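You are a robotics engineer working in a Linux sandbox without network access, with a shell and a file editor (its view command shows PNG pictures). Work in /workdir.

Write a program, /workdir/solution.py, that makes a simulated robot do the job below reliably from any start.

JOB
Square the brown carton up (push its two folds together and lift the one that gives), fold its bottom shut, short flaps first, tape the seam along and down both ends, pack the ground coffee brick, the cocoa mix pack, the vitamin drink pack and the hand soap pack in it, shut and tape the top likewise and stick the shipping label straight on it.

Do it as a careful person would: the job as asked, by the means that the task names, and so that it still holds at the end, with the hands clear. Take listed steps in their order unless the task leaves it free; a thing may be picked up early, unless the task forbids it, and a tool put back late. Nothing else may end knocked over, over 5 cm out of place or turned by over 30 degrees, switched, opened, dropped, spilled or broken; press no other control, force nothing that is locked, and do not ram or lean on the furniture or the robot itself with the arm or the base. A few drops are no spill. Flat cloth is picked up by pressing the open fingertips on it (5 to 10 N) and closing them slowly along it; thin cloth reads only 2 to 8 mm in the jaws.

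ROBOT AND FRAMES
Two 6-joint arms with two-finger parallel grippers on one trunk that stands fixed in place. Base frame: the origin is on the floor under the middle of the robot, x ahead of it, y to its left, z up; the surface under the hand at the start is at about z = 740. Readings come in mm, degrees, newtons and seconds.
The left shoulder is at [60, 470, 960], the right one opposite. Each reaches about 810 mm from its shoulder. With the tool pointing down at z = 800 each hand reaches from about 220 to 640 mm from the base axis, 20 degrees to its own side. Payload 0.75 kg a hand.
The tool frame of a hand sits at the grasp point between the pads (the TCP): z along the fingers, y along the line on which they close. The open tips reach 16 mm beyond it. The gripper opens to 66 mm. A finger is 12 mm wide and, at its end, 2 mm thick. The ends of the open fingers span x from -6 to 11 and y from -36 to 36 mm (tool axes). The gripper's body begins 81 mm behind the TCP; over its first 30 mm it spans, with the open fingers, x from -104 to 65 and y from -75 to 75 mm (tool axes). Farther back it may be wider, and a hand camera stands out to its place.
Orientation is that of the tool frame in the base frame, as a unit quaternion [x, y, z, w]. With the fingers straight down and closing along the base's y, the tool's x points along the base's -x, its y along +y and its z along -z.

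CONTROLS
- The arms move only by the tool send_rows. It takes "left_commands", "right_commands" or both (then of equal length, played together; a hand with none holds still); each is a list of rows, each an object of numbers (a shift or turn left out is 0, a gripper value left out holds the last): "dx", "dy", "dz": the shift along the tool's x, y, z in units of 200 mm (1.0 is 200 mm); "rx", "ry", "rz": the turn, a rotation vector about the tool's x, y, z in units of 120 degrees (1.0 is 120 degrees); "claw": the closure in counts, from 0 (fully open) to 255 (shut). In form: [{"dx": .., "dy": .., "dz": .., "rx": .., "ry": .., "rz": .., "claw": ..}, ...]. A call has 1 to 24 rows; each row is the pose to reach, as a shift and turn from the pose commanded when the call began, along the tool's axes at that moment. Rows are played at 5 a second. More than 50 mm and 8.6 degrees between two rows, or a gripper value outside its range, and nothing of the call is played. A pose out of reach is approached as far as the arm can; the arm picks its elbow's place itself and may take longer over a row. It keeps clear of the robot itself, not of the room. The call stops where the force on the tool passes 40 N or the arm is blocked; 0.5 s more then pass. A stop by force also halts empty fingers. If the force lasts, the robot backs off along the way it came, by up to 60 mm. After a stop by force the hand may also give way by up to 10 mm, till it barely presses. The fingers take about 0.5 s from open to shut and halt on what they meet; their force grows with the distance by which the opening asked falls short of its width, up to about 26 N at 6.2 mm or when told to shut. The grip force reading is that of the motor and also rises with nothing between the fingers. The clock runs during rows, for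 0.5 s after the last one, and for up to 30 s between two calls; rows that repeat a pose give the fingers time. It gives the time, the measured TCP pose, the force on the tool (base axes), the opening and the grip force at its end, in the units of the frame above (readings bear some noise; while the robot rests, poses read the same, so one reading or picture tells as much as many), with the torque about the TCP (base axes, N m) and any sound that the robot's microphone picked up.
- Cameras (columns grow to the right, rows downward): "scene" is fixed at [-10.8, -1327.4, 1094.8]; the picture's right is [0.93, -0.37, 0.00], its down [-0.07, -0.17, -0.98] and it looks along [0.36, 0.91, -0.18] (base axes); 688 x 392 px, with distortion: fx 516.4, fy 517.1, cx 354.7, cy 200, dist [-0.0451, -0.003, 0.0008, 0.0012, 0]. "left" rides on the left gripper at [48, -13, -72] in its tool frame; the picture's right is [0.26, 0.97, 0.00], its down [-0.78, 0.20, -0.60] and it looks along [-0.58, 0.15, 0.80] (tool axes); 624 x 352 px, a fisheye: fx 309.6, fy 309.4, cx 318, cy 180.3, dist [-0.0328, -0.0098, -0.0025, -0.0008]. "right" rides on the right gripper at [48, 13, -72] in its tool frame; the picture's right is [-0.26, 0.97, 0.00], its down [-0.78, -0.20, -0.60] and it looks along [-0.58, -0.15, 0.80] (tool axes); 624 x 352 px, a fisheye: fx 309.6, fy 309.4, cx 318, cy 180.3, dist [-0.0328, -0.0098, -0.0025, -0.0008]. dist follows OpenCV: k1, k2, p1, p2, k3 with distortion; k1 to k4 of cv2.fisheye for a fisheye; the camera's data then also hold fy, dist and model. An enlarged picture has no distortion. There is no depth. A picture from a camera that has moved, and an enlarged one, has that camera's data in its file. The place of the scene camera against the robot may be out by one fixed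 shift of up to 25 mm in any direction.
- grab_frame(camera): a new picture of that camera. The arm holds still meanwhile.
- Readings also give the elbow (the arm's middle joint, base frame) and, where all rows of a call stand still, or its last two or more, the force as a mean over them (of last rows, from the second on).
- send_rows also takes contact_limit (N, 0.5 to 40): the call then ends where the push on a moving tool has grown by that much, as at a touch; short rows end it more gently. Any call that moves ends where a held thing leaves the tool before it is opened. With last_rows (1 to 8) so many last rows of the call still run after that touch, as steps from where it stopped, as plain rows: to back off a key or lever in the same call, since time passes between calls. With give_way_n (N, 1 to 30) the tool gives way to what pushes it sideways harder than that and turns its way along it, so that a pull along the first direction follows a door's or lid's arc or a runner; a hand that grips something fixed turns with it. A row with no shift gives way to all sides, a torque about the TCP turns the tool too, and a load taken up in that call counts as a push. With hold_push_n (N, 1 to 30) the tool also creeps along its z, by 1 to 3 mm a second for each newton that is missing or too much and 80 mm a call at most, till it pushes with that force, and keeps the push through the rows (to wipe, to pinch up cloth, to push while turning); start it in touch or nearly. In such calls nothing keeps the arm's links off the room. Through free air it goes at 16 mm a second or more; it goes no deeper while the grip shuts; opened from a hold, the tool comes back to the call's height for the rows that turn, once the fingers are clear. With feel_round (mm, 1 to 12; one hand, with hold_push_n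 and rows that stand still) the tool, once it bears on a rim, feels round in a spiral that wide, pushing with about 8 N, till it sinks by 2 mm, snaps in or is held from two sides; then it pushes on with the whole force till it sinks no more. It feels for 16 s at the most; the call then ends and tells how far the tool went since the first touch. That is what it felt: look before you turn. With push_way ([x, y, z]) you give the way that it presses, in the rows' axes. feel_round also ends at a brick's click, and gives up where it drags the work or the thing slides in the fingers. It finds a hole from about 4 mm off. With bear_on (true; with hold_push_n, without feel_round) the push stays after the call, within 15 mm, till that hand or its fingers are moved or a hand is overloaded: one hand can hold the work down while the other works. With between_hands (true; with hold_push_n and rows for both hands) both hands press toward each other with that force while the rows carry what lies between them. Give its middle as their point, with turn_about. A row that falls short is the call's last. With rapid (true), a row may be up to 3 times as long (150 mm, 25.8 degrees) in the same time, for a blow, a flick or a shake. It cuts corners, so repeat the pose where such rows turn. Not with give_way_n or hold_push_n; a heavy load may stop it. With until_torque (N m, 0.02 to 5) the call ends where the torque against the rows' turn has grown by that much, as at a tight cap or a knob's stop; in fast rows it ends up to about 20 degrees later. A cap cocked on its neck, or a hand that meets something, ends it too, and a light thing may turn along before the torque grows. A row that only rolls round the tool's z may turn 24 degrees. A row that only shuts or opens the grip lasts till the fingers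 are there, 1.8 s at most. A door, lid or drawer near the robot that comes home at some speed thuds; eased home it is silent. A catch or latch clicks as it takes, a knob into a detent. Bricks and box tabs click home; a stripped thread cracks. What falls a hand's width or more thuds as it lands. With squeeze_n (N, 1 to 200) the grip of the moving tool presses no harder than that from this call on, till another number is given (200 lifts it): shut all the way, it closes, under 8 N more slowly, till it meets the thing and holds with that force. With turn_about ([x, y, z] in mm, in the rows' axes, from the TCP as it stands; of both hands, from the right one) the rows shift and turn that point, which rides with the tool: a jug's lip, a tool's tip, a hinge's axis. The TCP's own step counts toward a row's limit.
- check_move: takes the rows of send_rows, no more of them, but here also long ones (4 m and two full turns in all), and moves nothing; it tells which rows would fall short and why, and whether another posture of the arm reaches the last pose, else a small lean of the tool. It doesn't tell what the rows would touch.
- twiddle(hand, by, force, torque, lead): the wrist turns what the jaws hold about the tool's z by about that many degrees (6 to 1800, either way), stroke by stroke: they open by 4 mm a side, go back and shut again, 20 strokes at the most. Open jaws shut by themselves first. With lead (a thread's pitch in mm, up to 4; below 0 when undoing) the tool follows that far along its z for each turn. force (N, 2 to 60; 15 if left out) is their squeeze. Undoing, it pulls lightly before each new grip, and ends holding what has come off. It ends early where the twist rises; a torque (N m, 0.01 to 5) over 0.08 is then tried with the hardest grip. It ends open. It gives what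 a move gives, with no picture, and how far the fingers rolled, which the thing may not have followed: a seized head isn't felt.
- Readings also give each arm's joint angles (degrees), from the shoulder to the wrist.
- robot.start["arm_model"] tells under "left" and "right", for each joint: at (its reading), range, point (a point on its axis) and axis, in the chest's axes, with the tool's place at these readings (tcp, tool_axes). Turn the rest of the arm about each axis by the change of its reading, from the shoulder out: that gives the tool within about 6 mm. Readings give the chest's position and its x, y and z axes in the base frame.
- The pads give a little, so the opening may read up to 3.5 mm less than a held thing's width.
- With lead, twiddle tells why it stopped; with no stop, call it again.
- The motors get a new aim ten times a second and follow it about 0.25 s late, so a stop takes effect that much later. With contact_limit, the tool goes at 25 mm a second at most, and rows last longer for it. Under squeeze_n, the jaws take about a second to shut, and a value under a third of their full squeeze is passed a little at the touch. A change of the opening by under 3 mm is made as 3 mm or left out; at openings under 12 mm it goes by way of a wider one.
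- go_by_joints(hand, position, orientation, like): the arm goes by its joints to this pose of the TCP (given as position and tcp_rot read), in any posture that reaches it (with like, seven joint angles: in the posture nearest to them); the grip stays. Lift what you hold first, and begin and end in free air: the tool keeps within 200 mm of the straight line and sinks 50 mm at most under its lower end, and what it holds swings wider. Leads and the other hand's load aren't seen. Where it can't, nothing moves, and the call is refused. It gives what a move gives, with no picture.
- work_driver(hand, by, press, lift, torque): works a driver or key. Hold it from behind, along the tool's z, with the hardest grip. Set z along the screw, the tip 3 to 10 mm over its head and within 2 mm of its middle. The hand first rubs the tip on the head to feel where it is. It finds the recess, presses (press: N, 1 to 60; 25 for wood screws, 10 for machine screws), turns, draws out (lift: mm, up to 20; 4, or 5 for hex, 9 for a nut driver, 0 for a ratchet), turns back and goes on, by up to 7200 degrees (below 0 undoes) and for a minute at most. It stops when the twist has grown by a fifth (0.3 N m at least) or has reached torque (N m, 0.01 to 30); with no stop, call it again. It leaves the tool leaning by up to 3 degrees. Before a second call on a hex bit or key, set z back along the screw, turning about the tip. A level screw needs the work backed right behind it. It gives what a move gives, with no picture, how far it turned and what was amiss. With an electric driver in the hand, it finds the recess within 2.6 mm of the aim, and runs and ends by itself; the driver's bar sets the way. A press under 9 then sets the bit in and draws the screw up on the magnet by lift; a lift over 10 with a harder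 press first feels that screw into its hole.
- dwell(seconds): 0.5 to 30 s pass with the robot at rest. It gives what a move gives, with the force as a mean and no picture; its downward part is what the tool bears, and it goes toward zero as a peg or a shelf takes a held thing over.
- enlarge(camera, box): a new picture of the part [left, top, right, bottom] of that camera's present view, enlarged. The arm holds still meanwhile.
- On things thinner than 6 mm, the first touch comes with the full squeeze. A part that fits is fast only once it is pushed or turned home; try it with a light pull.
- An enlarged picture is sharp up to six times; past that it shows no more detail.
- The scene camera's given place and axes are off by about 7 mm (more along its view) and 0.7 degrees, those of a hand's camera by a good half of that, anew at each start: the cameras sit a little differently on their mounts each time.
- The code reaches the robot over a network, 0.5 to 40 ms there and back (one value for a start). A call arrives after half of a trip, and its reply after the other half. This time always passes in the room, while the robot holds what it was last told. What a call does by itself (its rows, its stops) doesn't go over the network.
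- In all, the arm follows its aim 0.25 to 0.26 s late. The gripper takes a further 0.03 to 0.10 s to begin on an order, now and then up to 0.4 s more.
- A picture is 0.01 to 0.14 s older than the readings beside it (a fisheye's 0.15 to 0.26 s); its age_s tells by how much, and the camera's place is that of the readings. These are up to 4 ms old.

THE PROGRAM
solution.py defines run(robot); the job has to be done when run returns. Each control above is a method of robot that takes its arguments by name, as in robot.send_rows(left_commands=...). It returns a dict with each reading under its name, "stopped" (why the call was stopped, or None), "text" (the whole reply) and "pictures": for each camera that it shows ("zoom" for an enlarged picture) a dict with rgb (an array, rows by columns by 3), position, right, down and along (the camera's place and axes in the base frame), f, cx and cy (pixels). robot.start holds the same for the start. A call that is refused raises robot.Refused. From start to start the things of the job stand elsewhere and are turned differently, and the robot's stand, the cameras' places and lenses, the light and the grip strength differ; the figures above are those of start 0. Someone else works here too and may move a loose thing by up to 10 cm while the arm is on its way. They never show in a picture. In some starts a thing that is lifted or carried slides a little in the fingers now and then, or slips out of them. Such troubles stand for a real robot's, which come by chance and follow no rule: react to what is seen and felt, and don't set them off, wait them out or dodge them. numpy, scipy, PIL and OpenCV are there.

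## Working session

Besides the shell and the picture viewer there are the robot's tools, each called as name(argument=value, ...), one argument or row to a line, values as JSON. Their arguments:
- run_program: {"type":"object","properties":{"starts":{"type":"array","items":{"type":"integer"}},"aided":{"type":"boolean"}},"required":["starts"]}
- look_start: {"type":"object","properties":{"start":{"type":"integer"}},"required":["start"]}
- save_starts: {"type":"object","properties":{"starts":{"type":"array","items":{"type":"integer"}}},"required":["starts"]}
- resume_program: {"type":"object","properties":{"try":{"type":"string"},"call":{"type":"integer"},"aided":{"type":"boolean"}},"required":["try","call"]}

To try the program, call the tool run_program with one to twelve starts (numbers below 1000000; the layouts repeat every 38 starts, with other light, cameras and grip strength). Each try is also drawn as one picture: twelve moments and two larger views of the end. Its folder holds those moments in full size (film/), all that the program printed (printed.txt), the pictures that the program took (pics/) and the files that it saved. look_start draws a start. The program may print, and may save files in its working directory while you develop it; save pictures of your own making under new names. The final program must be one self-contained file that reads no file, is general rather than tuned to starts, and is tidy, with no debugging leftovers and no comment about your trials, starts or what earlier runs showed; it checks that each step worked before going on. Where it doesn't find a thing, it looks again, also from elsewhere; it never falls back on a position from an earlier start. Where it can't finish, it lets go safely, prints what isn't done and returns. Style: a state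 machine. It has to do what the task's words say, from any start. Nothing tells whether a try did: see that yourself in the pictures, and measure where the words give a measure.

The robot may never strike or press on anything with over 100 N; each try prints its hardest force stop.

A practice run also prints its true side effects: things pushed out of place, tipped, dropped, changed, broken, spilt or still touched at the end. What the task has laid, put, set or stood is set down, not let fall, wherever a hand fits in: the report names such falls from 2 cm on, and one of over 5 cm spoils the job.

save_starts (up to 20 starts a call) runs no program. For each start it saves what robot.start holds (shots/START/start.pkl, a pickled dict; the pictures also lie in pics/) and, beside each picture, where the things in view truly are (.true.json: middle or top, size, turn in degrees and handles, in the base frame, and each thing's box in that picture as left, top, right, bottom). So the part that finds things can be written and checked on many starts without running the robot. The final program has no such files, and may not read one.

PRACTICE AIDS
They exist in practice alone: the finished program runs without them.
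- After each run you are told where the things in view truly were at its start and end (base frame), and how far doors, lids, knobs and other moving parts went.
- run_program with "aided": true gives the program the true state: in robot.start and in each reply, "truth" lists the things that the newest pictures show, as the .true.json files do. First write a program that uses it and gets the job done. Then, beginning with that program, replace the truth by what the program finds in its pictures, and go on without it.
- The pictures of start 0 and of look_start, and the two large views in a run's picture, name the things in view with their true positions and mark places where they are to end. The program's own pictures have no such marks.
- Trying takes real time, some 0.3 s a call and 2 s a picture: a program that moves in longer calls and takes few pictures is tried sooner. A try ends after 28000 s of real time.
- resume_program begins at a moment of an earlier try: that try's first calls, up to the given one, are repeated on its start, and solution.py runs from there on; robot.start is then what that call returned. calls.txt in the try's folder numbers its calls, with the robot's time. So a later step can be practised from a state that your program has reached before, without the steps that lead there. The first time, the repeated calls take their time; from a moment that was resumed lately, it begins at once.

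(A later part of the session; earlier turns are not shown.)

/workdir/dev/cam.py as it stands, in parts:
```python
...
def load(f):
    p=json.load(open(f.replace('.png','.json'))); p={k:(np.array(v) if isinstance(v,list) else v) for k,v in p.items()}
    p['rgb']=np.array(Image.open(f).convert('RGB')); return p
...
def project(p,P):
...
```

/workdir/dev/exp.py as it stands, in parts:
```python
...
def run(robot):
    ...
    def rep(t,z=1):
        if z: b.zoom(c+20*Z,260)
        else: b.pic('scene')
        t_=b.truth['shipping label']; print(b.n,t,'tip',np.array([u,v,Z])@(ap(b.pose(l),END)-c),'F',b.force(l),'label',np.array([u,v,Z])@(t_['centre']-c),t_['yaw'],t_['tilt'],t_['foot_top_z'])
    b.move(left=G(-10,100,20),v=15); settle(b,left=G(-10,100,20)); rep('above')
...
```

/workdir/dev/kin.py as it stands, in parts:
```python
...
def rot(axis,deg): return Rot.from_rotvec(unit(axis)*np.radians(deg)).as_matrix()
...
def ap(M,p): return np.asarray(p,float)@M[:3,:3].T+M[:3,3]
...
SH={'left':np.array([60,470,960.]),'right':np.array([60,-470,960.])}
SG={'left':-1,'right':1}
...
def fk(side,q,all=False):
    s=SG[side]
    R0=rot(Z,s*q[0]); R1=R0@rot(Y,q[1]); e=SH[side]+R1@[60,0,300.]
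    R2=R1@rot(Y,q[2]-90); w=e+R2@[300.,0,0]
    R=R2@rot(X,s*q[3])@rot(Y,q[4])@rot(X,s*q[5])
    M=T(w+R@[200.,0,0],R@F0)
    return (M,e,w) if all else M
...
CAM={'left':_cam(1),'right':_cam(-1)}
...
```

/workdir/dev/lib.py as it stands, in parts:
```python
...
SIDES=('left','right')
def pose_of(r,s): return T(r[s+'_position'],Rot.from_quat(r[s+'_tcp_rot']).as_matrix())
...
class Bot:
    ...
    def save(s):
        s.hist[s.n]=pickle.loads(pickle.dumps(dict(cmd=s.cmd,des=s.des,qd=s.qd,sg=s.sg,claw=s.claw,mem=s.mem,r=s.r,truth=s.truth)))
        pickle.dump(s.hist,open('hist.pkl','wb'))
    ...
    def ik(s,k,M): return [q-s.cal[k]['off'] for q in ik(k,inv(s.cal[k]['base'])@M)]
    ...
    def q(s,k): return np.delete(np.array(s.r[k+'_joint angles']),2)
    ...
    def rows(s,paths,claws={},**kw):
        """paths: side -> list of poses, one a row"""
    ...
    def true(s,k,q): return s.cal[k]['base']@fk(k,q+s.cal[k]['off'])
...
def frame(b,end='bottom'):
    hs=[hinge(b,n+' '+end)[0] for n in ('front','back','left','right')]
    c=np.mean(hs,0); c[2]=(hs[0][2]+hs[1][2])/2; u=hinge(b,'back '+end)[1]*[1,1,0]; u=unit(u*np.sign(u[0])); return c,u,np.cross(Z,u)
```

View /workdir/pics/s.png

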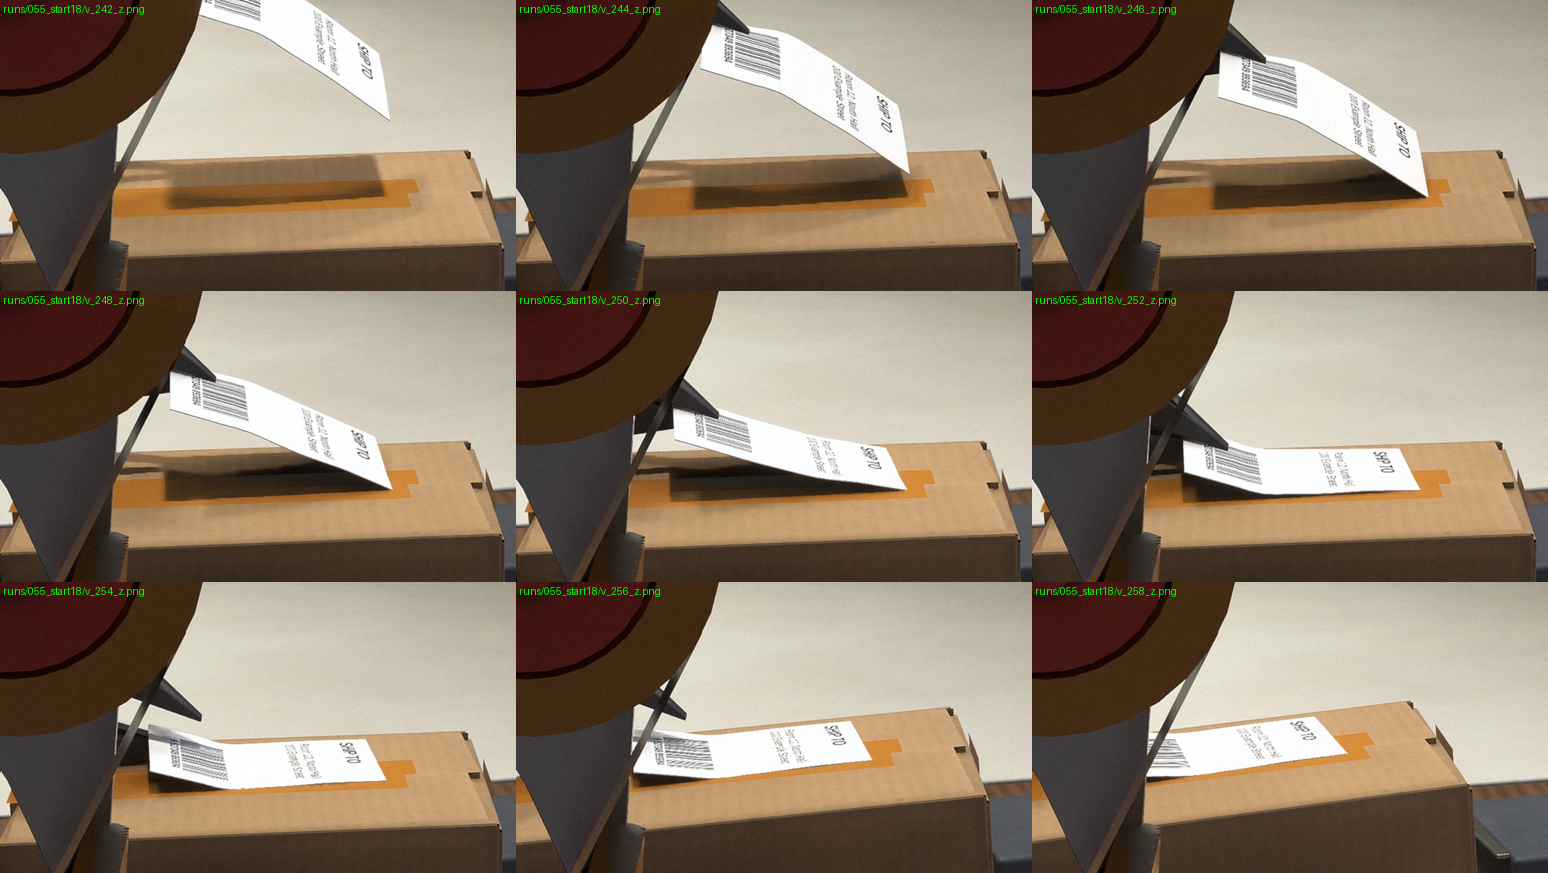

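```bash
cd /workdir
python3 - <<'E'
import json,glob,numpy as np
for n in range(20):
    th={}
    for f in glob.glob(f'shots/{n}/pics/*.true.json'):
        for t in json.load(open(f))['things']: th[t['name']]=t
    g=lambda k:(tuple(int(x) for x in th[k]['centre'][:2])+(int(th[k]['yaw']),)) if k in th else None
    print(n,'carton',g('brown carton'),'gun',g('red tape gun'),'feeder',g('label feeder'),'label',g('shipping label'))
E
cat an/cal1.py an/cal2.py
```

```text
0 carton (420, -235, -90) gun None feeder (571, 0, -90) label (545, 0, -90)
1 carton (376, -158, -96) gun None feeder (560, 78, -103) label (534, 83, -103)
2 carton (406, -326, -102) gun None feeder (563, -44, -95) label (537, -42, -95)
3 carton (420, -185, -90) gun None feeder None label (545, 50, -90)
4 carton (328, -158, -72) gun None feeder (568, 42, -83) label (542, 39, -83)
5 carton (414, -76, -67) gun None feeder None label (643, 143, -72)
6 carton (450, -263, -78) gun None feeder None label (589, -33, -122)
7 carton (384, -114, -75) gun None feeder None label (651, 111, -103)
8 carton (478, -128, -116) gun None feeder None label (582, 77, -92)
9 carton (468, -40, -77) gun None feeder (576, 187, -72) label (552, 179, -72)
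10 carton None gun None feeder (589, -10, -85) label (563, -12, -85)
11 carton (358, -165, -88) gun None feeder (552, 97, -90) label (526, 96, -90)
12 carton (470, -85, -90) gun None feeder (621, 150, -90) label (595, 150, -90)
13 carton (380, -203, 23) gun None feeder None label (603, 86, -110)
14 carton (338, -68, -85) gun None feeder (600, 177, -101) label (575, 182, -101)
15 carton None gun None feeder (680, 77, -113) label (656, 88, -113)
16 carton (382, -60, -104) gun None feeder (569, 163, -108) label (545, 171, -108)
17 carton (404, -144, -105) gun None feeder (632, 77, -56) label (611, 62, -56)
18 carton (420, -135, -90) gun None feeder (571, 100, -90) label (545, 100, -90)
19 carton (470, -85, -90) gun None feeder None label (595, 150, -90)
import sys; sys.path.insert(0,'/workdir/dev')
from lib import *
from cam import *
from scipy.optimize import least_squares
from scipy.ndimage import map_coordinates, gaussian_filter
L=pickle.load(open('/workdir/runs/015_start18/log.pkl','rb'))
C=T([420,-135,740],rot(Z,-90))
def zt(a): return 7+np.clip((a+110)/150,0,1)*5.3
def segs():
    S=[]
    def seg(a0,b0,a1,b1): S.append(np.array([[a0,b0,zt(a0)],[a1,b1,zt(a1)]]))
    # counter-clockwise: inside on the left
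    seg(-105,-123,34,-123); seg(46,-127,255,-127); seg(260,-45,260,45); seg(255,127,46,127); seg(34,123,-105,123); seg(-110,45,-110,-45)
    seg(257,-125,257,-55);seg(257,55,257,125);seg(-107,121,-107,52);seg(-107,-52,-107,-121)
    seg(37,-120,37,-55);seg(43,-55,43,-120);seg(37,55,37,120);seg(43,120,43,55)
    return S
def pts(S,step=6):
    P=[];D=[];I=[]
    for i,s in enumerate(S):
        n=int(np.linalg.norm(s[1]-s[0])/step)+1
        for t in (np.arange(n)+.5)/n: P.append(s[0]+t*(s[1]-s[0])); D.append(unit(s[1]-s[0])); I.append(i)
    return ap(C,np.array(P)),np.array(D)@C[:3,:3].T,np.array(I)
def moved(p,x):
    R=Rot.from_rotvec(np.radians(x[3:])).as_matrix()@camR(p)
    return dict(p,position=p['position']+x[:3],right=R[:,0],down=R[:,1],along=R[:,2])
masks={}
for k in SIDES:
    m=np.percentile([l['p']['rgb'].max(2) for l in L if l['k']==k],75,axis=0)<115
    masks[k]=cv2.dilate(m.astype(np.uint8),np.ones((9,9)))
def measure(p,g,mask,P,D,R):
    uv=project(p,P); t=project(p,P+D)-uv; t/=np.linalg.norm(t,axis=1,keepdims=True); n=np.stack([-t[:,1],t[:,0]],1)
    s=np.arange(-R-1,R+1.01,.5); Q=uv[:,None]+s[None,:,None]*n[:,None]
    v=sum(map_coordinates(g,[Q[...,1]+k*t[:,1:2],Q[...,0]+k*t[:,0:1]],order=1,mode='nearest') for k in(-1,0,1))/3
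    bad=map_coordinates(mask,[Q[...,1],Q[...,0]],order=0,cval=1)>0
    d=(v[:,:-2]-v[:,2:]); d[bad[:,1:-1]]=0
    j=np.clip(d.argmax(1),1,d.shape[1]-2); i=np.arange(len(j)); a,b,c=d[i,j-1],d[i,j],d[i,j+1]
    off=s[1:-1][j]+.25*np.clip((a-c)/np.minimum(a-2*b+c,-1e-9),-1,1)
    ok=(b>6)&~bad[:,len(s)//2]&(a!=0)&(c!=0)
    return uv+off[:,None]*n,n,ok
if __name__=='__main__':
    P,D,I=pts(segs()); out=[]; ims=[]
    for l in L:
        p=l['p']; rgb=p['rgb'].astype(np.float32); g=gaussian_filter(rgb[...,1],.6); x=np.zeros(6)
        for R in(30,30,18,10,6,4,3,3):
            use=(I<10)|(R<7)
            m,n,ok=measure(moved(p,x),g,masks[l['k']],P,D,R); ok&=use
            f=lambda x:np.r_[((project(moved(p,x),P[ok])-m[ok])*n[ok]).sum(1),x[:3]*R/60,x[3:]*R/100]
            x=least_squares(f,x,loss='cauchy',f_scale=R/6).x
        r=((project(moved(p,x),P)-m)*n).sum(1)
        out.append(dict(x=x,m=m,n=n,ok=ok)); print(l['k'][0],x,ok.sum(),round(np.median(abs(r[ok])),2),np.round(np.delete(l['r'][l['k']+'_joint angles'],2)).astype(int))
    pickle.dump(out,open('/workdir/an/cal1.pkl','wb'))
    for i in(0,3,45,66):
        p=moved(L[i]['p'],out[i]['x']); ims.append(ortho(p,ap(C,[75,0,11]),C[:3,0],-C[:3,1],420,300,.5,25))
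    Image.fromarray(np.vstack([np.hstack(ims[:2]),np.hstack(ims[2:])])).save('/workdir/pics/s.png')
from cal1 import *
np.set_printoptions(precision=2)
O=pickle.load(open('/workdir/an/cal1.pkl','rb'))
P,D,I=pts(segs())
def grav(k,q):
    """gravity torque shape at the joints (N m) for assumed masses"""
    M,e,w=fk(k,q,True); s=SG[k]; R0=rot(Z,s*q[0]); R2=R0@rot(Y,q[1]+q[2]-90); R3=R2@rot(X,s*q[3])
    A=[s*Z,R0@Y,R0@Y,s*R2@X,R3@Y,s*M[:3,2]]; Pt=[SH[k],SH[k],e,w,w,w]
    ms=[(1,.8,SH[k]*.35+e*.65),(2,.75,e*.45+w*.55),(5,.9,ap(M,[-8,0,-125]))]
    return np.array([sum(m*9.81*A[j]@np.cross((c-Pt[j])/1000,-Z) for i,m,c in ms if i>=j) for j in range(6)])
def se(x): return T(x[:3],Rot.from_rotvec(np.radians(x[3:])).as_matrix())
for k in SIDES:
    idx=[i for i,l in enumerate(L) if l['k']==k]
    Q=[];Cm=[];Cr=[];W=[]
    for i in idx:
        r=L[i]['r']; q0=np.delete(r[k+'_joint angles'],2); q=min(ik(k,pose_of(r,k)) or [q0],key=lambda q:abs(q-q0).sum()); Q.append(q0 if abs(q-q0).max()>.3 else q*.5+q0*.5)
        p=moved(L[i]['p'],O[i]['x']); Cm.append(T(p['position'],camR(p))); Cr.append(inv(pose_of(r,k))@T(L[i]['p']['position'],camR(L[i]['p'])))
    Q=np.array(Q); G=np.array([grav(k,q) for q in Q]); C0=Cr[0]
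    print(k,'cam in tool',C0[:3,3],np.std([c[:3,3] for c in Cr],0),rv(C0[:3,:3].T@CAM[k][:3,:3]))
    for name,use in (('offsets',[0]),('+flex',[0,1]),('+play',[0,2]),('+flex+play',[0,1,2]),('+flex+play+gain',[0,1,2,3]),('+flex+play+base',[0,1,2,4]),('all',[0,1,2,3,4])):
        def model(x):
            a=np.zeros((5,6)); a[use]=x[6:].reshape(-1,6)
            return [se(a[4])@fk(k,q+a[0]+a[1]*g+a[2]*np.tanh(g/.05)+a[3]*q/100)@C0@se(x[:6]) for q,g in zip(Q,G)]
        def res(x):
            r=[]
            for A,B in zip(model(x),Cm):
                tgt=ap(inv(B),[420,-200,750]); r.append(np.r_[(ap(A,tgt)-[420,-200,750])*2,rv(A[:3,:3]@B[:3,:3].T)*4])
            return np.r_[np.ravel(r),x*.03]
        s=least_squares(res,np.zeros(6+6*len(use)),loss='soft_l1',f_scale=2); r=s.fun[:6*len(Q)].reshape(-1,6)/[2,2,2,4,4,4]
        print(' ',name,'median|err|',np.median(abs(r),0),'max',abs(r).max(0)); print('    cam',s.x[:6],*s.x[6:].reshape(-1,6))
```

```bash
cd /workdir; cat > an/sag.py <<'E'
import sys,glob; sys.path.insert(0,'dev')
from lib import *
np.set_printoptions(precision=3)
def grav(k,q):
    M,e,w=fk(k,q,True); s=SG[k]; R0=rot(Z,s*q[0]); R2=R0@rot(Y,q[1]+q[2]-90); R3=R2@rot(X,s*q[3])
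    A=[s*Z,R0@Y,R0@Y,s*R2@X,R3@Y,s*M[:3,2]]; Pt=[SH[k],SH[k],e,w,w,w]
    ms=[(1,.8,SH[k]*.35+e*.65),(2,.75,e*.45+w*.55),(5,.9,ap(M,[-8,0,-125]))]
    return np.array([sum(m*9.81*A[j]@np.cross((c-Pt[j])/1000,-Z) for i,m,c in ms if i>=j) for j in range(6)])
D={k:[] for k in SIDES}; seen=set()
for f in sorted(glob.glob('runs/*_start18/hist.pkl')):
    run=int(f[5:8])
    if run<15: continue
    h=pickle.load(open(f,'rb')); ns=sorted(h)
    for a,b in zip(ns,ns[1:]):
        for k in SIDES:
            A,B=h[a],h[b]
            if 'sg' not in B or np.abs(A['cmd'][k]-B['cmd'][k]).max()<1e-6 or B['r'].get('stopped'): continue
            r=B['r']; q=np.delete(r[k+'_joint angles'],2); key=(k,tuple(q))
            if key in seen: continue
            seen.add(key)
            if np.allclose(B['cmd'][k],pose_of(r,k)): continue
            if 15<r[k+'_grip_width']<26 and B['claw'][k]==255: continue
            s=ik(k,B['cmd'][k]); 
            if not s: continue
            qc=min(s,key=lambda x:np.abs(x-q).sum()); q0=np.delete(A['r'][k+'_joint angles'],2)
            if np.linalg.norm(fk(k,q)[:3,3]-fk(k,q0)[:3,3])<40: continue
            D[k].append(np.r_[q-qc,grav(k,q),B['sg'][k],q,run,b])
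for k in SIDES:
    d=np.array(D[k]); print(k,len(d))
    for j in range(6):
        ok=np.abs(d[:,12+j])>.99; e,t,sg=d[ok,j],d[ok,6+j],d[ok,12+j]
        A=np.column_stack([np.ones_like(t),t,-sg,-sg*np.abs(t)]); w=np.ones_like(t)
        for i in range(20): x=np.linalg.lstsq(A*w[:,None],e*w,rcond=None)[0]; r=e-A@x; w=1/np.sqrt(1+(r/.15)**2)
        print(j,ok.sum(),'const,grav,band,band*|t|',x,'res pct',np.percentile(np.abs(r),[50,75,90]),'t range',t.min().round(1),t.max().round(1))
pickle.dump(D,open('an/sag.pkl','wb'))
E
python3 an/sag.py
```

```text
left 82
0 77 const,grav,band,band*|t| [0.05 0.   0.18 0.  ] res pct [0.132 0.274 2.588] t range 0.0 0.0
1 81 const,grav,band,band*|t| [-0.105  0.183  0.927  0.021] res pct [0.421 0.867 2.692] t range 4.4 10.5
2 78 const,grav,band,band*|t| [-1.628  0.264  0.272  0.047] res pct [0.328 0.677 7.528] t range 2.6 4.3
3 78 const,grav,band,band*|t| [-0.18   1.079  0.352 -0.76 ] res pct [0.248 0.652 1.862] t range -0.5 0.6
4 80 const,grav,band,band*|t| [ 0.296  0.549 -0.326  2.067] res pct [0.286 0.685 9.813] t range -0.7 0.5
5 75 const,grav,band,band*|t| [-0.086  5.763  0.288 -9.564] res pct [ 0.487  1.218 13.011] t range -0.1 0.1
right 115
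0 93 const,grav,band,band*|t| [-0.018  0.     0.168  0.   ] res pct [0.186 0.408 0.861] t range 0.0 0.0
1 109 const,grav,band,band*|t| [-0.274  0.173  0.905  0.003] res pct [0.184 0.492 1.162] t range 2.9 9.3
2 112 const,grav,band,band*|t| [-0.068 -0.068  1.004 -0.126] res pct [0.281 0.636 0.905] t range 1.1 4.1
3 98 const,grav,band,band*|t| [-0.072 -0.064  0.174  0.26 ] res pct [0.299 0.564 1.214] t range -0.5 0.5
4 112 const,grav,band,band*|t| [ 0.119  0.264  0.437 -0.597] res pct [0.205 0.463 0.854] t range -0.6 0.2
5 105 const,grav,band,band*|t| [-0.023 -0.278  0.178  3.235] res pct [0.214 0.507 1.108] t range -0.1 0.1
```

```bash
cd /workdir; python3 - <<'E'
import sys,glob; sys.path.insert(0,'dev')
from lib import *
from cam import *
ims=[]
for k in SIDES:
    A=[np.array(Image.open(f).convert('RGB')) for n in range(20) for f in glob.glob(f'shots/{n}/pics/*{k}.png')]
    m=np.mean(A,0).astype(np.uint8); m=np.clip(m.astype(float)*1.6,0,255).astype(np.uint8)
    p=load(glob.glob(f'shots/0/pics/*{k}.png')[0]); C=CAM[k]; p.update(position=C[:3,3],right=C[:3,0],down=C[:3,1],along=C[:3,2])
    im=cv2.resize(np.array(A[5]),None,fx=1.25,fy=1.25); m=cv2.resize(m,None,fx=1.25,fy=1.25)
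    for I in (im,m):
      for s in (-1,1):
        for z,x0,x1,t in ((16,-6,11,3),(0,-9,13,8),(-20,-13,16,15),(-45,-16,20,24),(-65,-18,22,30)):
            Q=np.array([[x0,s*33,z],[x1,s*33,z],[x1,s*(33+t),z],[x0,s*(33+t),z],[x0,s*33,z]],float)
            for a,b in zip(Q,Q[1:]): cv2.polylines(I,[(project(p,np.linspace(a,b,8))*1.25).astype(np.int32)],False,(0,255,0),1)
    ims.append(np.hstack([im,m]))
Image.fromarray(np.vstack(ims)).save('pics/s.png')
for n in (0,1,2,3):
    p=json.load(open(glob.glob(f'shots/{n}/pics/*left.json')[0])); print({k:p[k] for k in p if k not in('position','right','down','along')})
E
```

```text
{'f': 309.6, 'cx': 318.0, 'cy': 180.3, 'fy': 309.4, 'dist': [-0.0328, -0.0098, -0.0025, -0.0008], 'model': 'fisheye', 'age_s': 0.23}
{'f': 309.6, 'cx': 318.0, 'cy': 180.3, 'fy': 309.4, 'dist': [-0.0328, -0.0098, -0.0025, -0.0008], 'model': 'fisheye', 'age_s': 0.18}
{'f': 309.6, 'cx': 318.0, 'cy': 180.3, 'fy': 309.4, 'dist': [-0.0328, -0.0098, -0.0025, -0.0008], 'model': 'fisheye', 'age_s': 0.242}
{'f': 309.6, 'cx': 318.0, 'cy': 180.3, 'fy': 309.4, 'dist': [-0.0328, -0.0098, -0.0025, -0.0008], 'model': 'fisheye', 'age_s': 0.198}
```

View /workdir/pics/s.png

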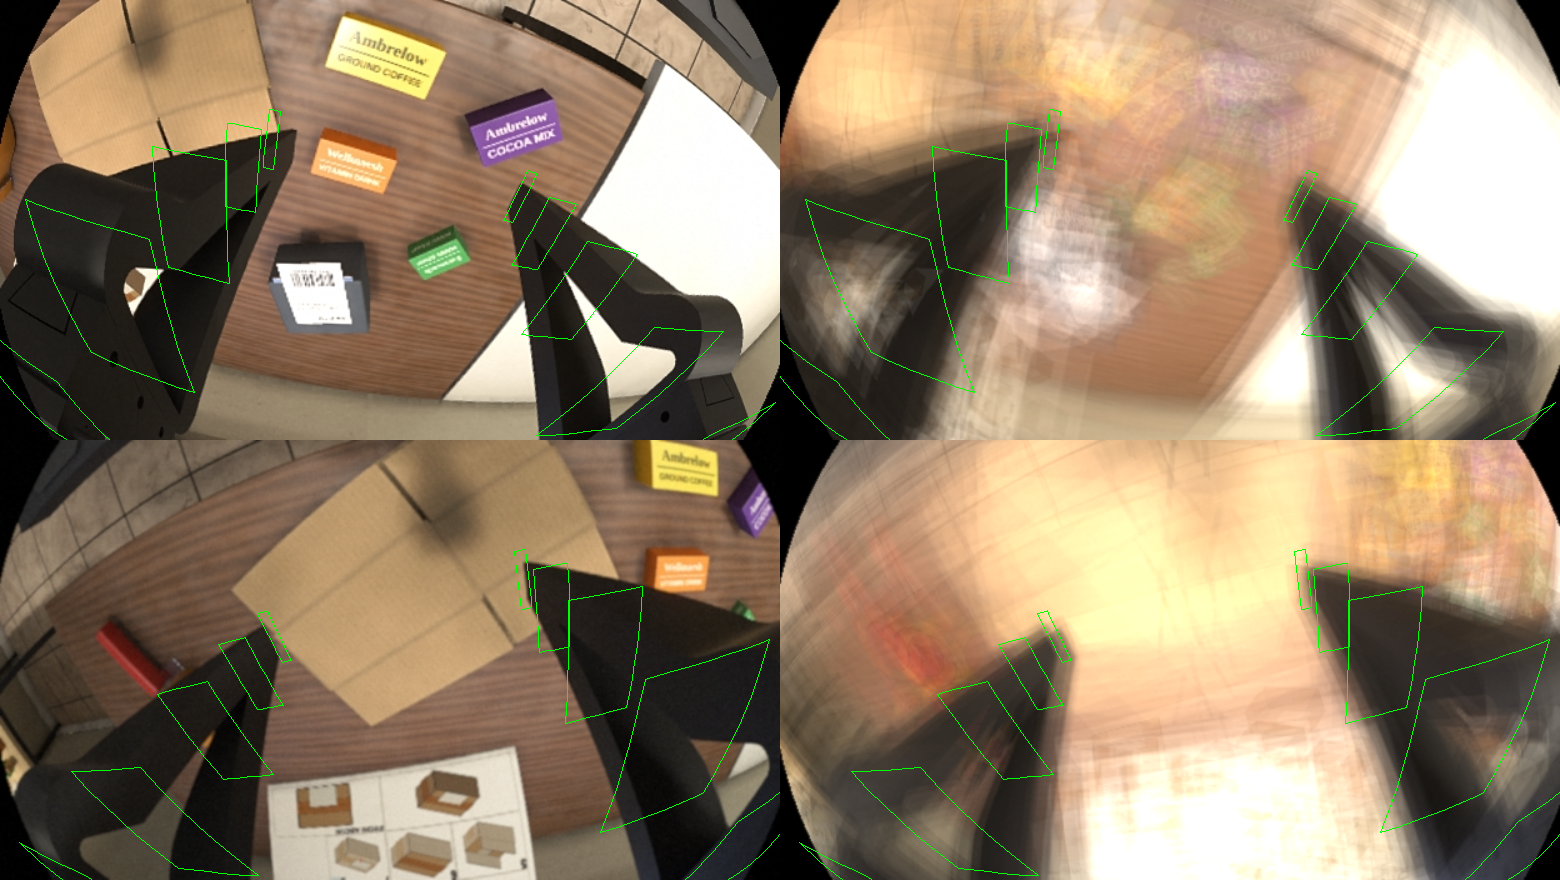

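```bash
mkdir -p /workdir/src; cd /workdir; cat > src/a_geometry.py <<'E'
"""Squares a flat carton, tapes its bottom, packs it, tapes its top and labels it.

The job is a state machine (class Job, at the end). Before it come the geometry, the model of the
things, the arms' motion and the measurements that are made in the hand cameras' pictures.
Lengths are in mm, angles in degrees and forces in N; a pose is a 4 x 4 matrix in the base frame.
"""
import math

import cv2
import numpy as np
from scipy.ndimage import map_coordinates
from scipy.spatial.transform import Rotation

X, Y, Z = np.eye(3)
LEFT, RIGHT = "left", "right"
SIDES = (LEFT, RIGHT)
SIGN = {LEFT: 1, RIGHT: -1}
TABLE = 740.0


class Trouble(Exception):
    """A step did not go as planned."""


# ---------------------------------------------------------------------------------------------
# Geometry
# ---------------------------------------------------------------------------------------------

def vec(*values):
    return np.array(values, float)


def norm(v):
    return float(np.linalg.norm(v))


def unit(v):
    return np.asarray(v, float) / norm(v)


def sincos(angle):
    return math.sin(math.radians(angle)), math.cos(math.radians(angle))


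def wrap(angle, period=360):
    return (angle + period / 2) % period - period / 2


def rot(axis, angle):
    x, y, z = unit(axis)
    s, c = sincos(angle)
    k = 1 - c
    return np.array([[c + x * x * k, x * y * k - z * s, x * z * k + y * s],
                     [x * y * k + z * s, c + y * y * k, y * z * k - x * s],
                     [x * z * k - y * s, y * z * k + x * s, c + z * z * k]])


def turn_vector(R):
    return np.degrees(Rotation.from_matrix(R).as_rotvec())


def turn_matrix(v):
    return rot(v, norm(v)) if norm(v) > 1e-9 else np.eye(3)


def pose(place=(0, 0, 0), R=None):
    M = np.eye(4)
    M[:3, 3] = place
    if R is not None:
        M[:3, :3] = R
    return M


def flat_pose(x, y, yaw, z=TABLE):
    return pose((x, y, z), rot(Z, yaw))


def yaw_of(M):
    return math.degrees(math.atan2(M[1, 0], M[0, 0]))


def inv(M):
    return pose(-M[:3, :3].T @ M[:3, 3], M[:3, :3].T)


def at(M, points):
    return np.asarray(points, float) @ M[:3, :3].T + M[:3, 3]


def shift(M, by):
    return pose(M[:3, 3] + by, M[:3, :3])


def backed(M, distance):
    """The tool pose M drawn back along the fingers."""
    return shift(M, -distance * M[:3, 2])


def about(M, point, axis, angle):
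    R = rot(axis, angle)
    return pose(point + R @ (M[:3, 3] - point), R @ M[:3, :3])


def aim(z, x):
    """The orientation with this z axis whose x axis is nearest to x."""
    z = unit(z)
    x = unit(x - z * (x @ z))
    return np.column_stack([x, np.cross(z, x), z])


def leant(toward, angle, x):
    """Fingers down, with the hand's body leant toward a level direction."""
    s, c = sincos(angle)
    return aim(-s * unit(toward) - c * Z, x)


def placed(point, R, tool_point):
    """The tool pose with orientation R that puts a point of the tool at the given place."""
    return pose(point - R @ tool_point, R)


def gap_between(A, B):
    cosine = (np.trace(A[:3, :3].T @ B[:3, :3]) - 1) / 2
    return norm(A[:3, 3] - B[:3, 3]), math.degrees(math.acos(min(1.0, max(-1.0, cosine))))


def between(A, B, shares):
    turn = turn_vector(A[:3, :3].T @ B[:3, :3])
    return [pose(A[:3, 3] + (B[:3, 3] - A[:3, 3]) * t, A[:3, :3] @ turn_matrix(turn * t)) for t in shares]


def box(M, x, y, z):
    """A box that spans the given ranges in frame M, as (pose of its middle, half sizes)."""
    ranges = np.array([x, y, z], float)
    return M @ pose(ranges.mean(1)), np.abs(ranges[:, 1] - ranges[:, 0]) / 2


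def rod(a, b, radius):
    """A square bar from a to b."""
    R = aim(b - a, X if abs(unit(b - a)[0]) < 0.8 else Y)
    return box(pose(a, R), (-radius, radius), (-radius, radius), (0, norm(b - a)))


def skin(boxes, step=20):
    """Points all over the surface of the boxes."""
    points = []
    for M, half in boxes:
        axes = [np.linspace(-1, 1, max(2, int(math.ceil(2 * h / step)) + 1)) for h in half]
        grid = np.stack(np.meshgrid(*axes), -1).reshape(-1, 3)
        points.append(at(M, grid[np.abs(grid).max(1) > 0.999] * half))
    return np.concatenate(points)


def clearance(points, boxes):
    """The least distance from the points to the boxes, below zero where one is inside."""
    least = 1e4
    for M, half in boxes:
        d = np.abs((points - M[:3, 3]) @ M[:3, :3]) - half
        deepest = d.max(1)
        near = deepest < least
        if near.any():
            least = min(least, (np.linalg.norm(np.maximum(d[near], 0), axis=1) + np.minimum(deepest[near], 0)).min())
    return least


def hidden(eye, points, boxes, slack=1.0):
    """Which points have a box between them and the eye."""
    way = points - eye
    end = 1 - slack / np.linalg.norm(way, axis=1)
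    blocked = np.zeros(len(points), bool)
    for M, half in boxes:
        start = (eye - M[:3, 3]) @ M[:3, :3]
        along = way @ M[:3, :3]
        along = np.where(np.abs(along) < 1e-9, 1e-9, along)
        a, b = (-half - start) / along, (half - start) / along
        enter, leave = np.minimum(a, b).max(1), np.maximum(a, b).min(1)
        blocked |= (enter < leave) & (leave > 0) & (enter < end)
    return blocked


# ---------------------------------------------------------------------------------------------
# Kinematics
# ---------------------------------------------------------------------------------------------

SHOULDER = {LEFT: vec(60, 470, 960), RIGHT: vec(60, -470, 960)}
UPPER_ARM, FOREARM, WRIST_TO_TCP = vec(60, 0, 300), 300.0, 200.0
JOINT_RANGE = np.array([[-175, 175], [-104, 70], [2, 178], [-175, 175], [-105, 126], [-175, 175]], float)
TOOL_AXES = np.array([[0, 0, 1], [0, 1, 0], [-1, 0, 0]], float)
TIP = vec(2.5, 0, 16)


def links(side, q):
    """The tool's pose, and a point on each joint's axis with that axis."""
    s = -SIGN[side]
    R0 = rot(Z, s * q[0])
    elbow = SHOULDER[side] + R0 @ rot(Y, q[1]) @ UPPER_ARM
    R2 = R0 @ rot(Y, q[1] + q[2] - 90)
    wrist = elbow + FOREARM * R2[:, 0]
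    R3 = R2 @ rot(X, s * q[3])
    R5 = R3 @ rot(Y, q[4]) @ rot(X, s * q[5])
    points = np.array([SHOULDER[side], SHOULDER[side], elbow, wrist, wrist, wrist])
    axes = np.array([s * Z, R0[:, 1], R0[:, 1], s * R2[:, 0], R3[:, 1], s * R5[:, 0]])
    return pose(wrist + WRIST_TO_TCP * R5[:, 0], R5 @ TOOL_AXES), points, axes


def forward(side, q):
    return links(side, q)[0]


def jacobian(side, q):
    """The tool's shift (mm) and turn (rad) for one rad at each joint."""
    tool, points, axes = links(side, q)
    return np.vstack([np.cross(axes, tool[:3, 3] - points).T, axes.T])


def inverse(side, M):
    """The two sets of joint angles for a tool pose; none if it is out of reach."""
    s = -SIGN[side]
    w = M[:3, 3] - WRIST_TO_TCP * M[:3, 2] - SHOULDER[side]
    upper, d = norm(UPPER_ARM), norm(w)
    if not 30 < d < upper + FOREARM - 0.1:
        return []
    bend = math.degrees(math.atan2(UPPER_ARM[0], UPPER_ARM[2]))
    q0 = math.degrees(math.atan2(w[1], w[0]))
    q1 = 90 - bend - math.degrees(math.asin(w[2] / d) + math.acos((upper**2 + d**2 - FOREARM**2) / (2 * upper * d)))
    q2 = 180 + bend - math.degrees(math.acos((upper**2 + FOREARM**2 - d**2) / (2 * upper * FOREARM)))
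    R = (rot(Z, q0) @ rot(Y, q1 + q2 - 90)).T @ M[:3, :3] @ TOOL_AXES.T
    q3 = math.degrees(math.atan2(R[1, 0], -R[2, 0]))
    q4 = math.degrees(math.acos(min(1.0, max(-1.0, R[0, 0]))))
    q5 = math.degrees(math.atan2(R[0, 1], R[0, 2]))
    return [vec(s * q0, q1, q2, s * q3, q4, s * q5), vec(s * q0, q1, q2, s * wrap(q3 + 180), -q4, s * wrap(q5 + 180))]


def joint_margin(q):
    return float(np.minimum(q - JOINT_RANGE[:, 0], JOINT_RANGE[:, 1] - q).min())


def reach(side, M):
    """How far the wrist is from the shoulder."""
    return norm(M[:3, 3] - WRIST_TO_TCP * M[:3, 2] - SHOULDER[side])


def nominal_mount(side):
    s = SIGN[side]
    return pose((48, -13 * s, -72), aim(vec(-0.58, 0.15 * s, 0.8), vec(0.26 * s, 0.97, 0)))


def finger_boxes(M, opening, spare=0.0):
    sections = (((16, 0), (-6, 11), 7), ((0, -20), (-12, 15), 15), ((-20, -40), (-17, 20), 28),
                ((-40, -81), (-22, 24), 35))
    return [box(M, (x[0] - spare, x[1] + spare), (s * (opening / 2 - spare), s * (opening / 2 + thick + spare)),
                (z[0] + spare, z[1])) for s in (-1, 1) for z, x, thick in sections]


def hand_boxes(M, opening):
    return finger_boxes(M, opening) + [
        box(M, (-30, 30), (-75, 75), (-81, -108)),      # rail
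        box(M, (-104, -30), (-23, 23), (-81, -138)),    # housing
        box(M, (30, 65), (-26, 26), (-62, -111)),       # camera
        box(M, (-38, 38), (-38, 38), (-108, -225))]     # wrist
E
cat > an/design.py <<'E'
import sys,json,glob,pickle; sys.path.insert(0,'src')
from a_geometry import *
np.set_printoptions(precision=1,suppress=True,linewidth=160)
rng=np.random.default_rng(0)
lay=[]
for n in range(20):
    th={}
    for f in glob.glob(f'shots/{n}/pics/*.true.json'):
        for t in json.load(open(f))['things']: th[t['name']]=t
    if 'brown carton' not in th: continue
    O=[]
    for k,t in th.items():
        M=flat_pose(*t['centre'][:2],t['yaw'],0)
        if k=='brown carton':
            P=[(a,b,750) for a in (-108,-35,40,150,257) for b in (-125,125)]+[(-110,0,748),(260,0,750),(40,60,750),(40,-60,750)]
            O.append(at(M,P)); g=M@pose((385,60,0)); O.append(at(g,[(55,0,798),(-55,0,798),(0,55,798),(0,-55,798)]))
        elif k.split()[0] in('ground','cocoa','vitamin','hand','shipping'):
            s=t['size']; O.append(at(M,[(a*s[0]/2,b*s[1]/2,t['foot_top_z'][1]) for a in(-1,1) for b in(-1,1)]))
    if len(O)==7: lay.append(O)
print(len(lay))
def cam(k,q,x):
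    return pose(x[6:9])@forward(k,q+x[:6])@nominal_mount(k)@pose(x[9:12],turn_matrix(x[12:15]))
def proj(C,P):
    c=(P-C[:3,3])@C[:3,:3]; r=np.hypot(c[:,0],c[:,1]); t=np.arctan2(r,c[:,2]); return c[:,:2]*(309.6*t*(1-.033*t*t)/r)[:,None]
def info(k,q):
    C=cam(k,q,np.zeros(15)); Cs=[cam(k,q,e*.01) for e in np.eye(15)]; fb=finger_boxes(forward(k,q),66,4); out=[]
    for O in lay:
        P=np.concatenate(O); idx=np.concatenate([[i]*len(o) for i,o in enumerate(O)]); uv=proj(C,P)
        ok=(abs(uv[:,0])<270)&(abs(uv[:,1])<165)&(np.hypot(*uv.T)<290)&~hidden(C[:3,3],P,fb)
        J=np.zeros((len(P),2,30+21)); o=0 if k==LEFT else 15
        for j in range(15): J[:,:,o+j]=(proj(Cs[j],P)-uv)/.01
        cen=np.array([O[i].mean(0) for i in idx])
        for j,d in enumerate((X+0*P,Y+0*P,np.cross(Z,P-cen)*np.pi/180)):
            D=(proj(C,P+d*.01)-uv)/.01
            for i in range(7): J[idx==i,:,30+3*i+j]=D[idx==i]
        J=J[ok].reshape(-1,51); Jv=J[:,o+9:o+15]*[.5,.5,.5,.12,.12,.12]
        out.append(J.T@np.linalg.solve(Jv@Jv.T+.5**2*np.eye(len(J)),J) if len(J) else np.zeros((51,51)))
    return np.array(out)
cands=[]
for k in SIDES:
    n=0
    while n<450:
        y=rng.uniform(-120,420) if k==LEFT else rng.uniform(-620,0)
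        tgt=vec(rng.uniform(350,560),y+rng.uniform(-200,200),750); eye=vec(rng.uniform(240,520),y,rng.uniform(960,1120))
        Cm=nominal_mount(k); R=aim(tgt-eye,rot(Z,rng.uniform(0,360))@X)@Cm[:3,:3].T; M=pose(eye-R@Cm[:3,3],R)
        S=[q for q in inverse(k,M) if q[4]>15 and joint_margin(q)>15]
        if not S or reach(k,M)>560: continue
        P=skin(hand_boxes(M,66),40)
        if P[:,2].min()<885 or (P[P[:,1]<0,0].max(initial=0)>590) or P[P[:,0]<230,2].min(initial=2000)<920: continue
        q=np.round(S[0]); cands.append((k,q,info(k,q))); n+=1
sig=np.r_[[3]*6,[15]*3,[4]*3,[.5]*3]; A=np.tile(np.diag(1/np.r_[sig,sig,[300]*21]**2),(len(lay),1,1))
work={LEFT:[(57,37,68,-6,51,58),(39,40,92,81,44,64),(40,29,72,41,59,111),(56,41,83,2,55,57),(62,54,62,-27,61,-131),(58,38,100,90,-49,42),(20,23,119,2,38,20)],
      RIGHT:[(31,16,101,20,62,29),(13,22,130,92,54,35),(41,-8,109,57,38,-87),(92,-9,140,-116,42,75),(-21,15,136,100,18,54),(7,24,126,89,68,-55)]}
# errors of the tool against the carton's frame, and of each thing against it
G=[]
for O in lay:
    c=O[[len(o) for o in O].index(14)].mean(0); ic=[len(o) for o in O].index(14); rows=[]
    def rel(p):
        J=np.zeros((3,51)); J[:,30+3*ic:33+3*ic]=-np.column_stack([X,Y,np.cross(Z,p-c)*np.pi/180]); return J
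    for k in SIDES:
        for q in work[k]:
            q=np.array(q,float); J=rel(forward(k,q)[:3,3]); o=0 if k==LEFT else 15; J[:,o:o+6]=jacobian(k,q)[:3]*np.pi/180; J[:,o+6:o+9]=np.eye(3); rows.append(J)
    for i in range(7):
        J=rel(O[i].mean(0))[:2]; J[:,30+3*i:32+3*i]+=np.eye(2); rows.append(J*.5)
    G.append(np.vstack(rows))
G=np.array(G)
def cost(A): return np.mean(np.einsum('lij,lji->l',G,np.linalg.solve(A,G.transpose(0,2,1)))/13)
for N in (6,8):
    ch=[]; B=A.copy()
    for i in range(2*N):
        k=SIDES[i%2]; j=min((j for j in range(len(cands)) if cands[j][0]==k),key=lambda j:cost(B+cands[j][2])); ch.append(j); B=B+cands[j][2]
    for i in range(2*N):
        B=B-cands[ch[i]][2]; k=SIDES[i%2]; ch[i]=min((j for j in range(len(cands)) if cands[j][0]==k and j not in ch[:i]+ch[i+1:]),key=lambda j:cost(B+cands[j][2])); B=B+cands[ch[i]][2]
    print(N,'rms',np.sqrt(cost(B)),'per layout',np.sqrt(np.einsum('lij,lji->l',G,np.linalg.solve(B,G.transpose(0,2,1)))/13))
    for k in SIDES:
        for j in ch:
            if cands[j][0]==k: q=cands[j][1]; C=forward(k,q)@nominal_mount(k); print(k,tuple(int(x) for x in q),C[:3,3],C[:3,2]*10)
E
time python3 an/design.py
```

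```text
Traceback (most recent call last):
  File "/workdir/an/design.py", line 13, in <module>
    M=flat_pose(*t['centre'][:2],t['yaw'],0)
                 ~^^^^^^^^^^
KeyError: 'centre'

real	0m0.900s
user	0m0.867s
sys	0m0.165s
```

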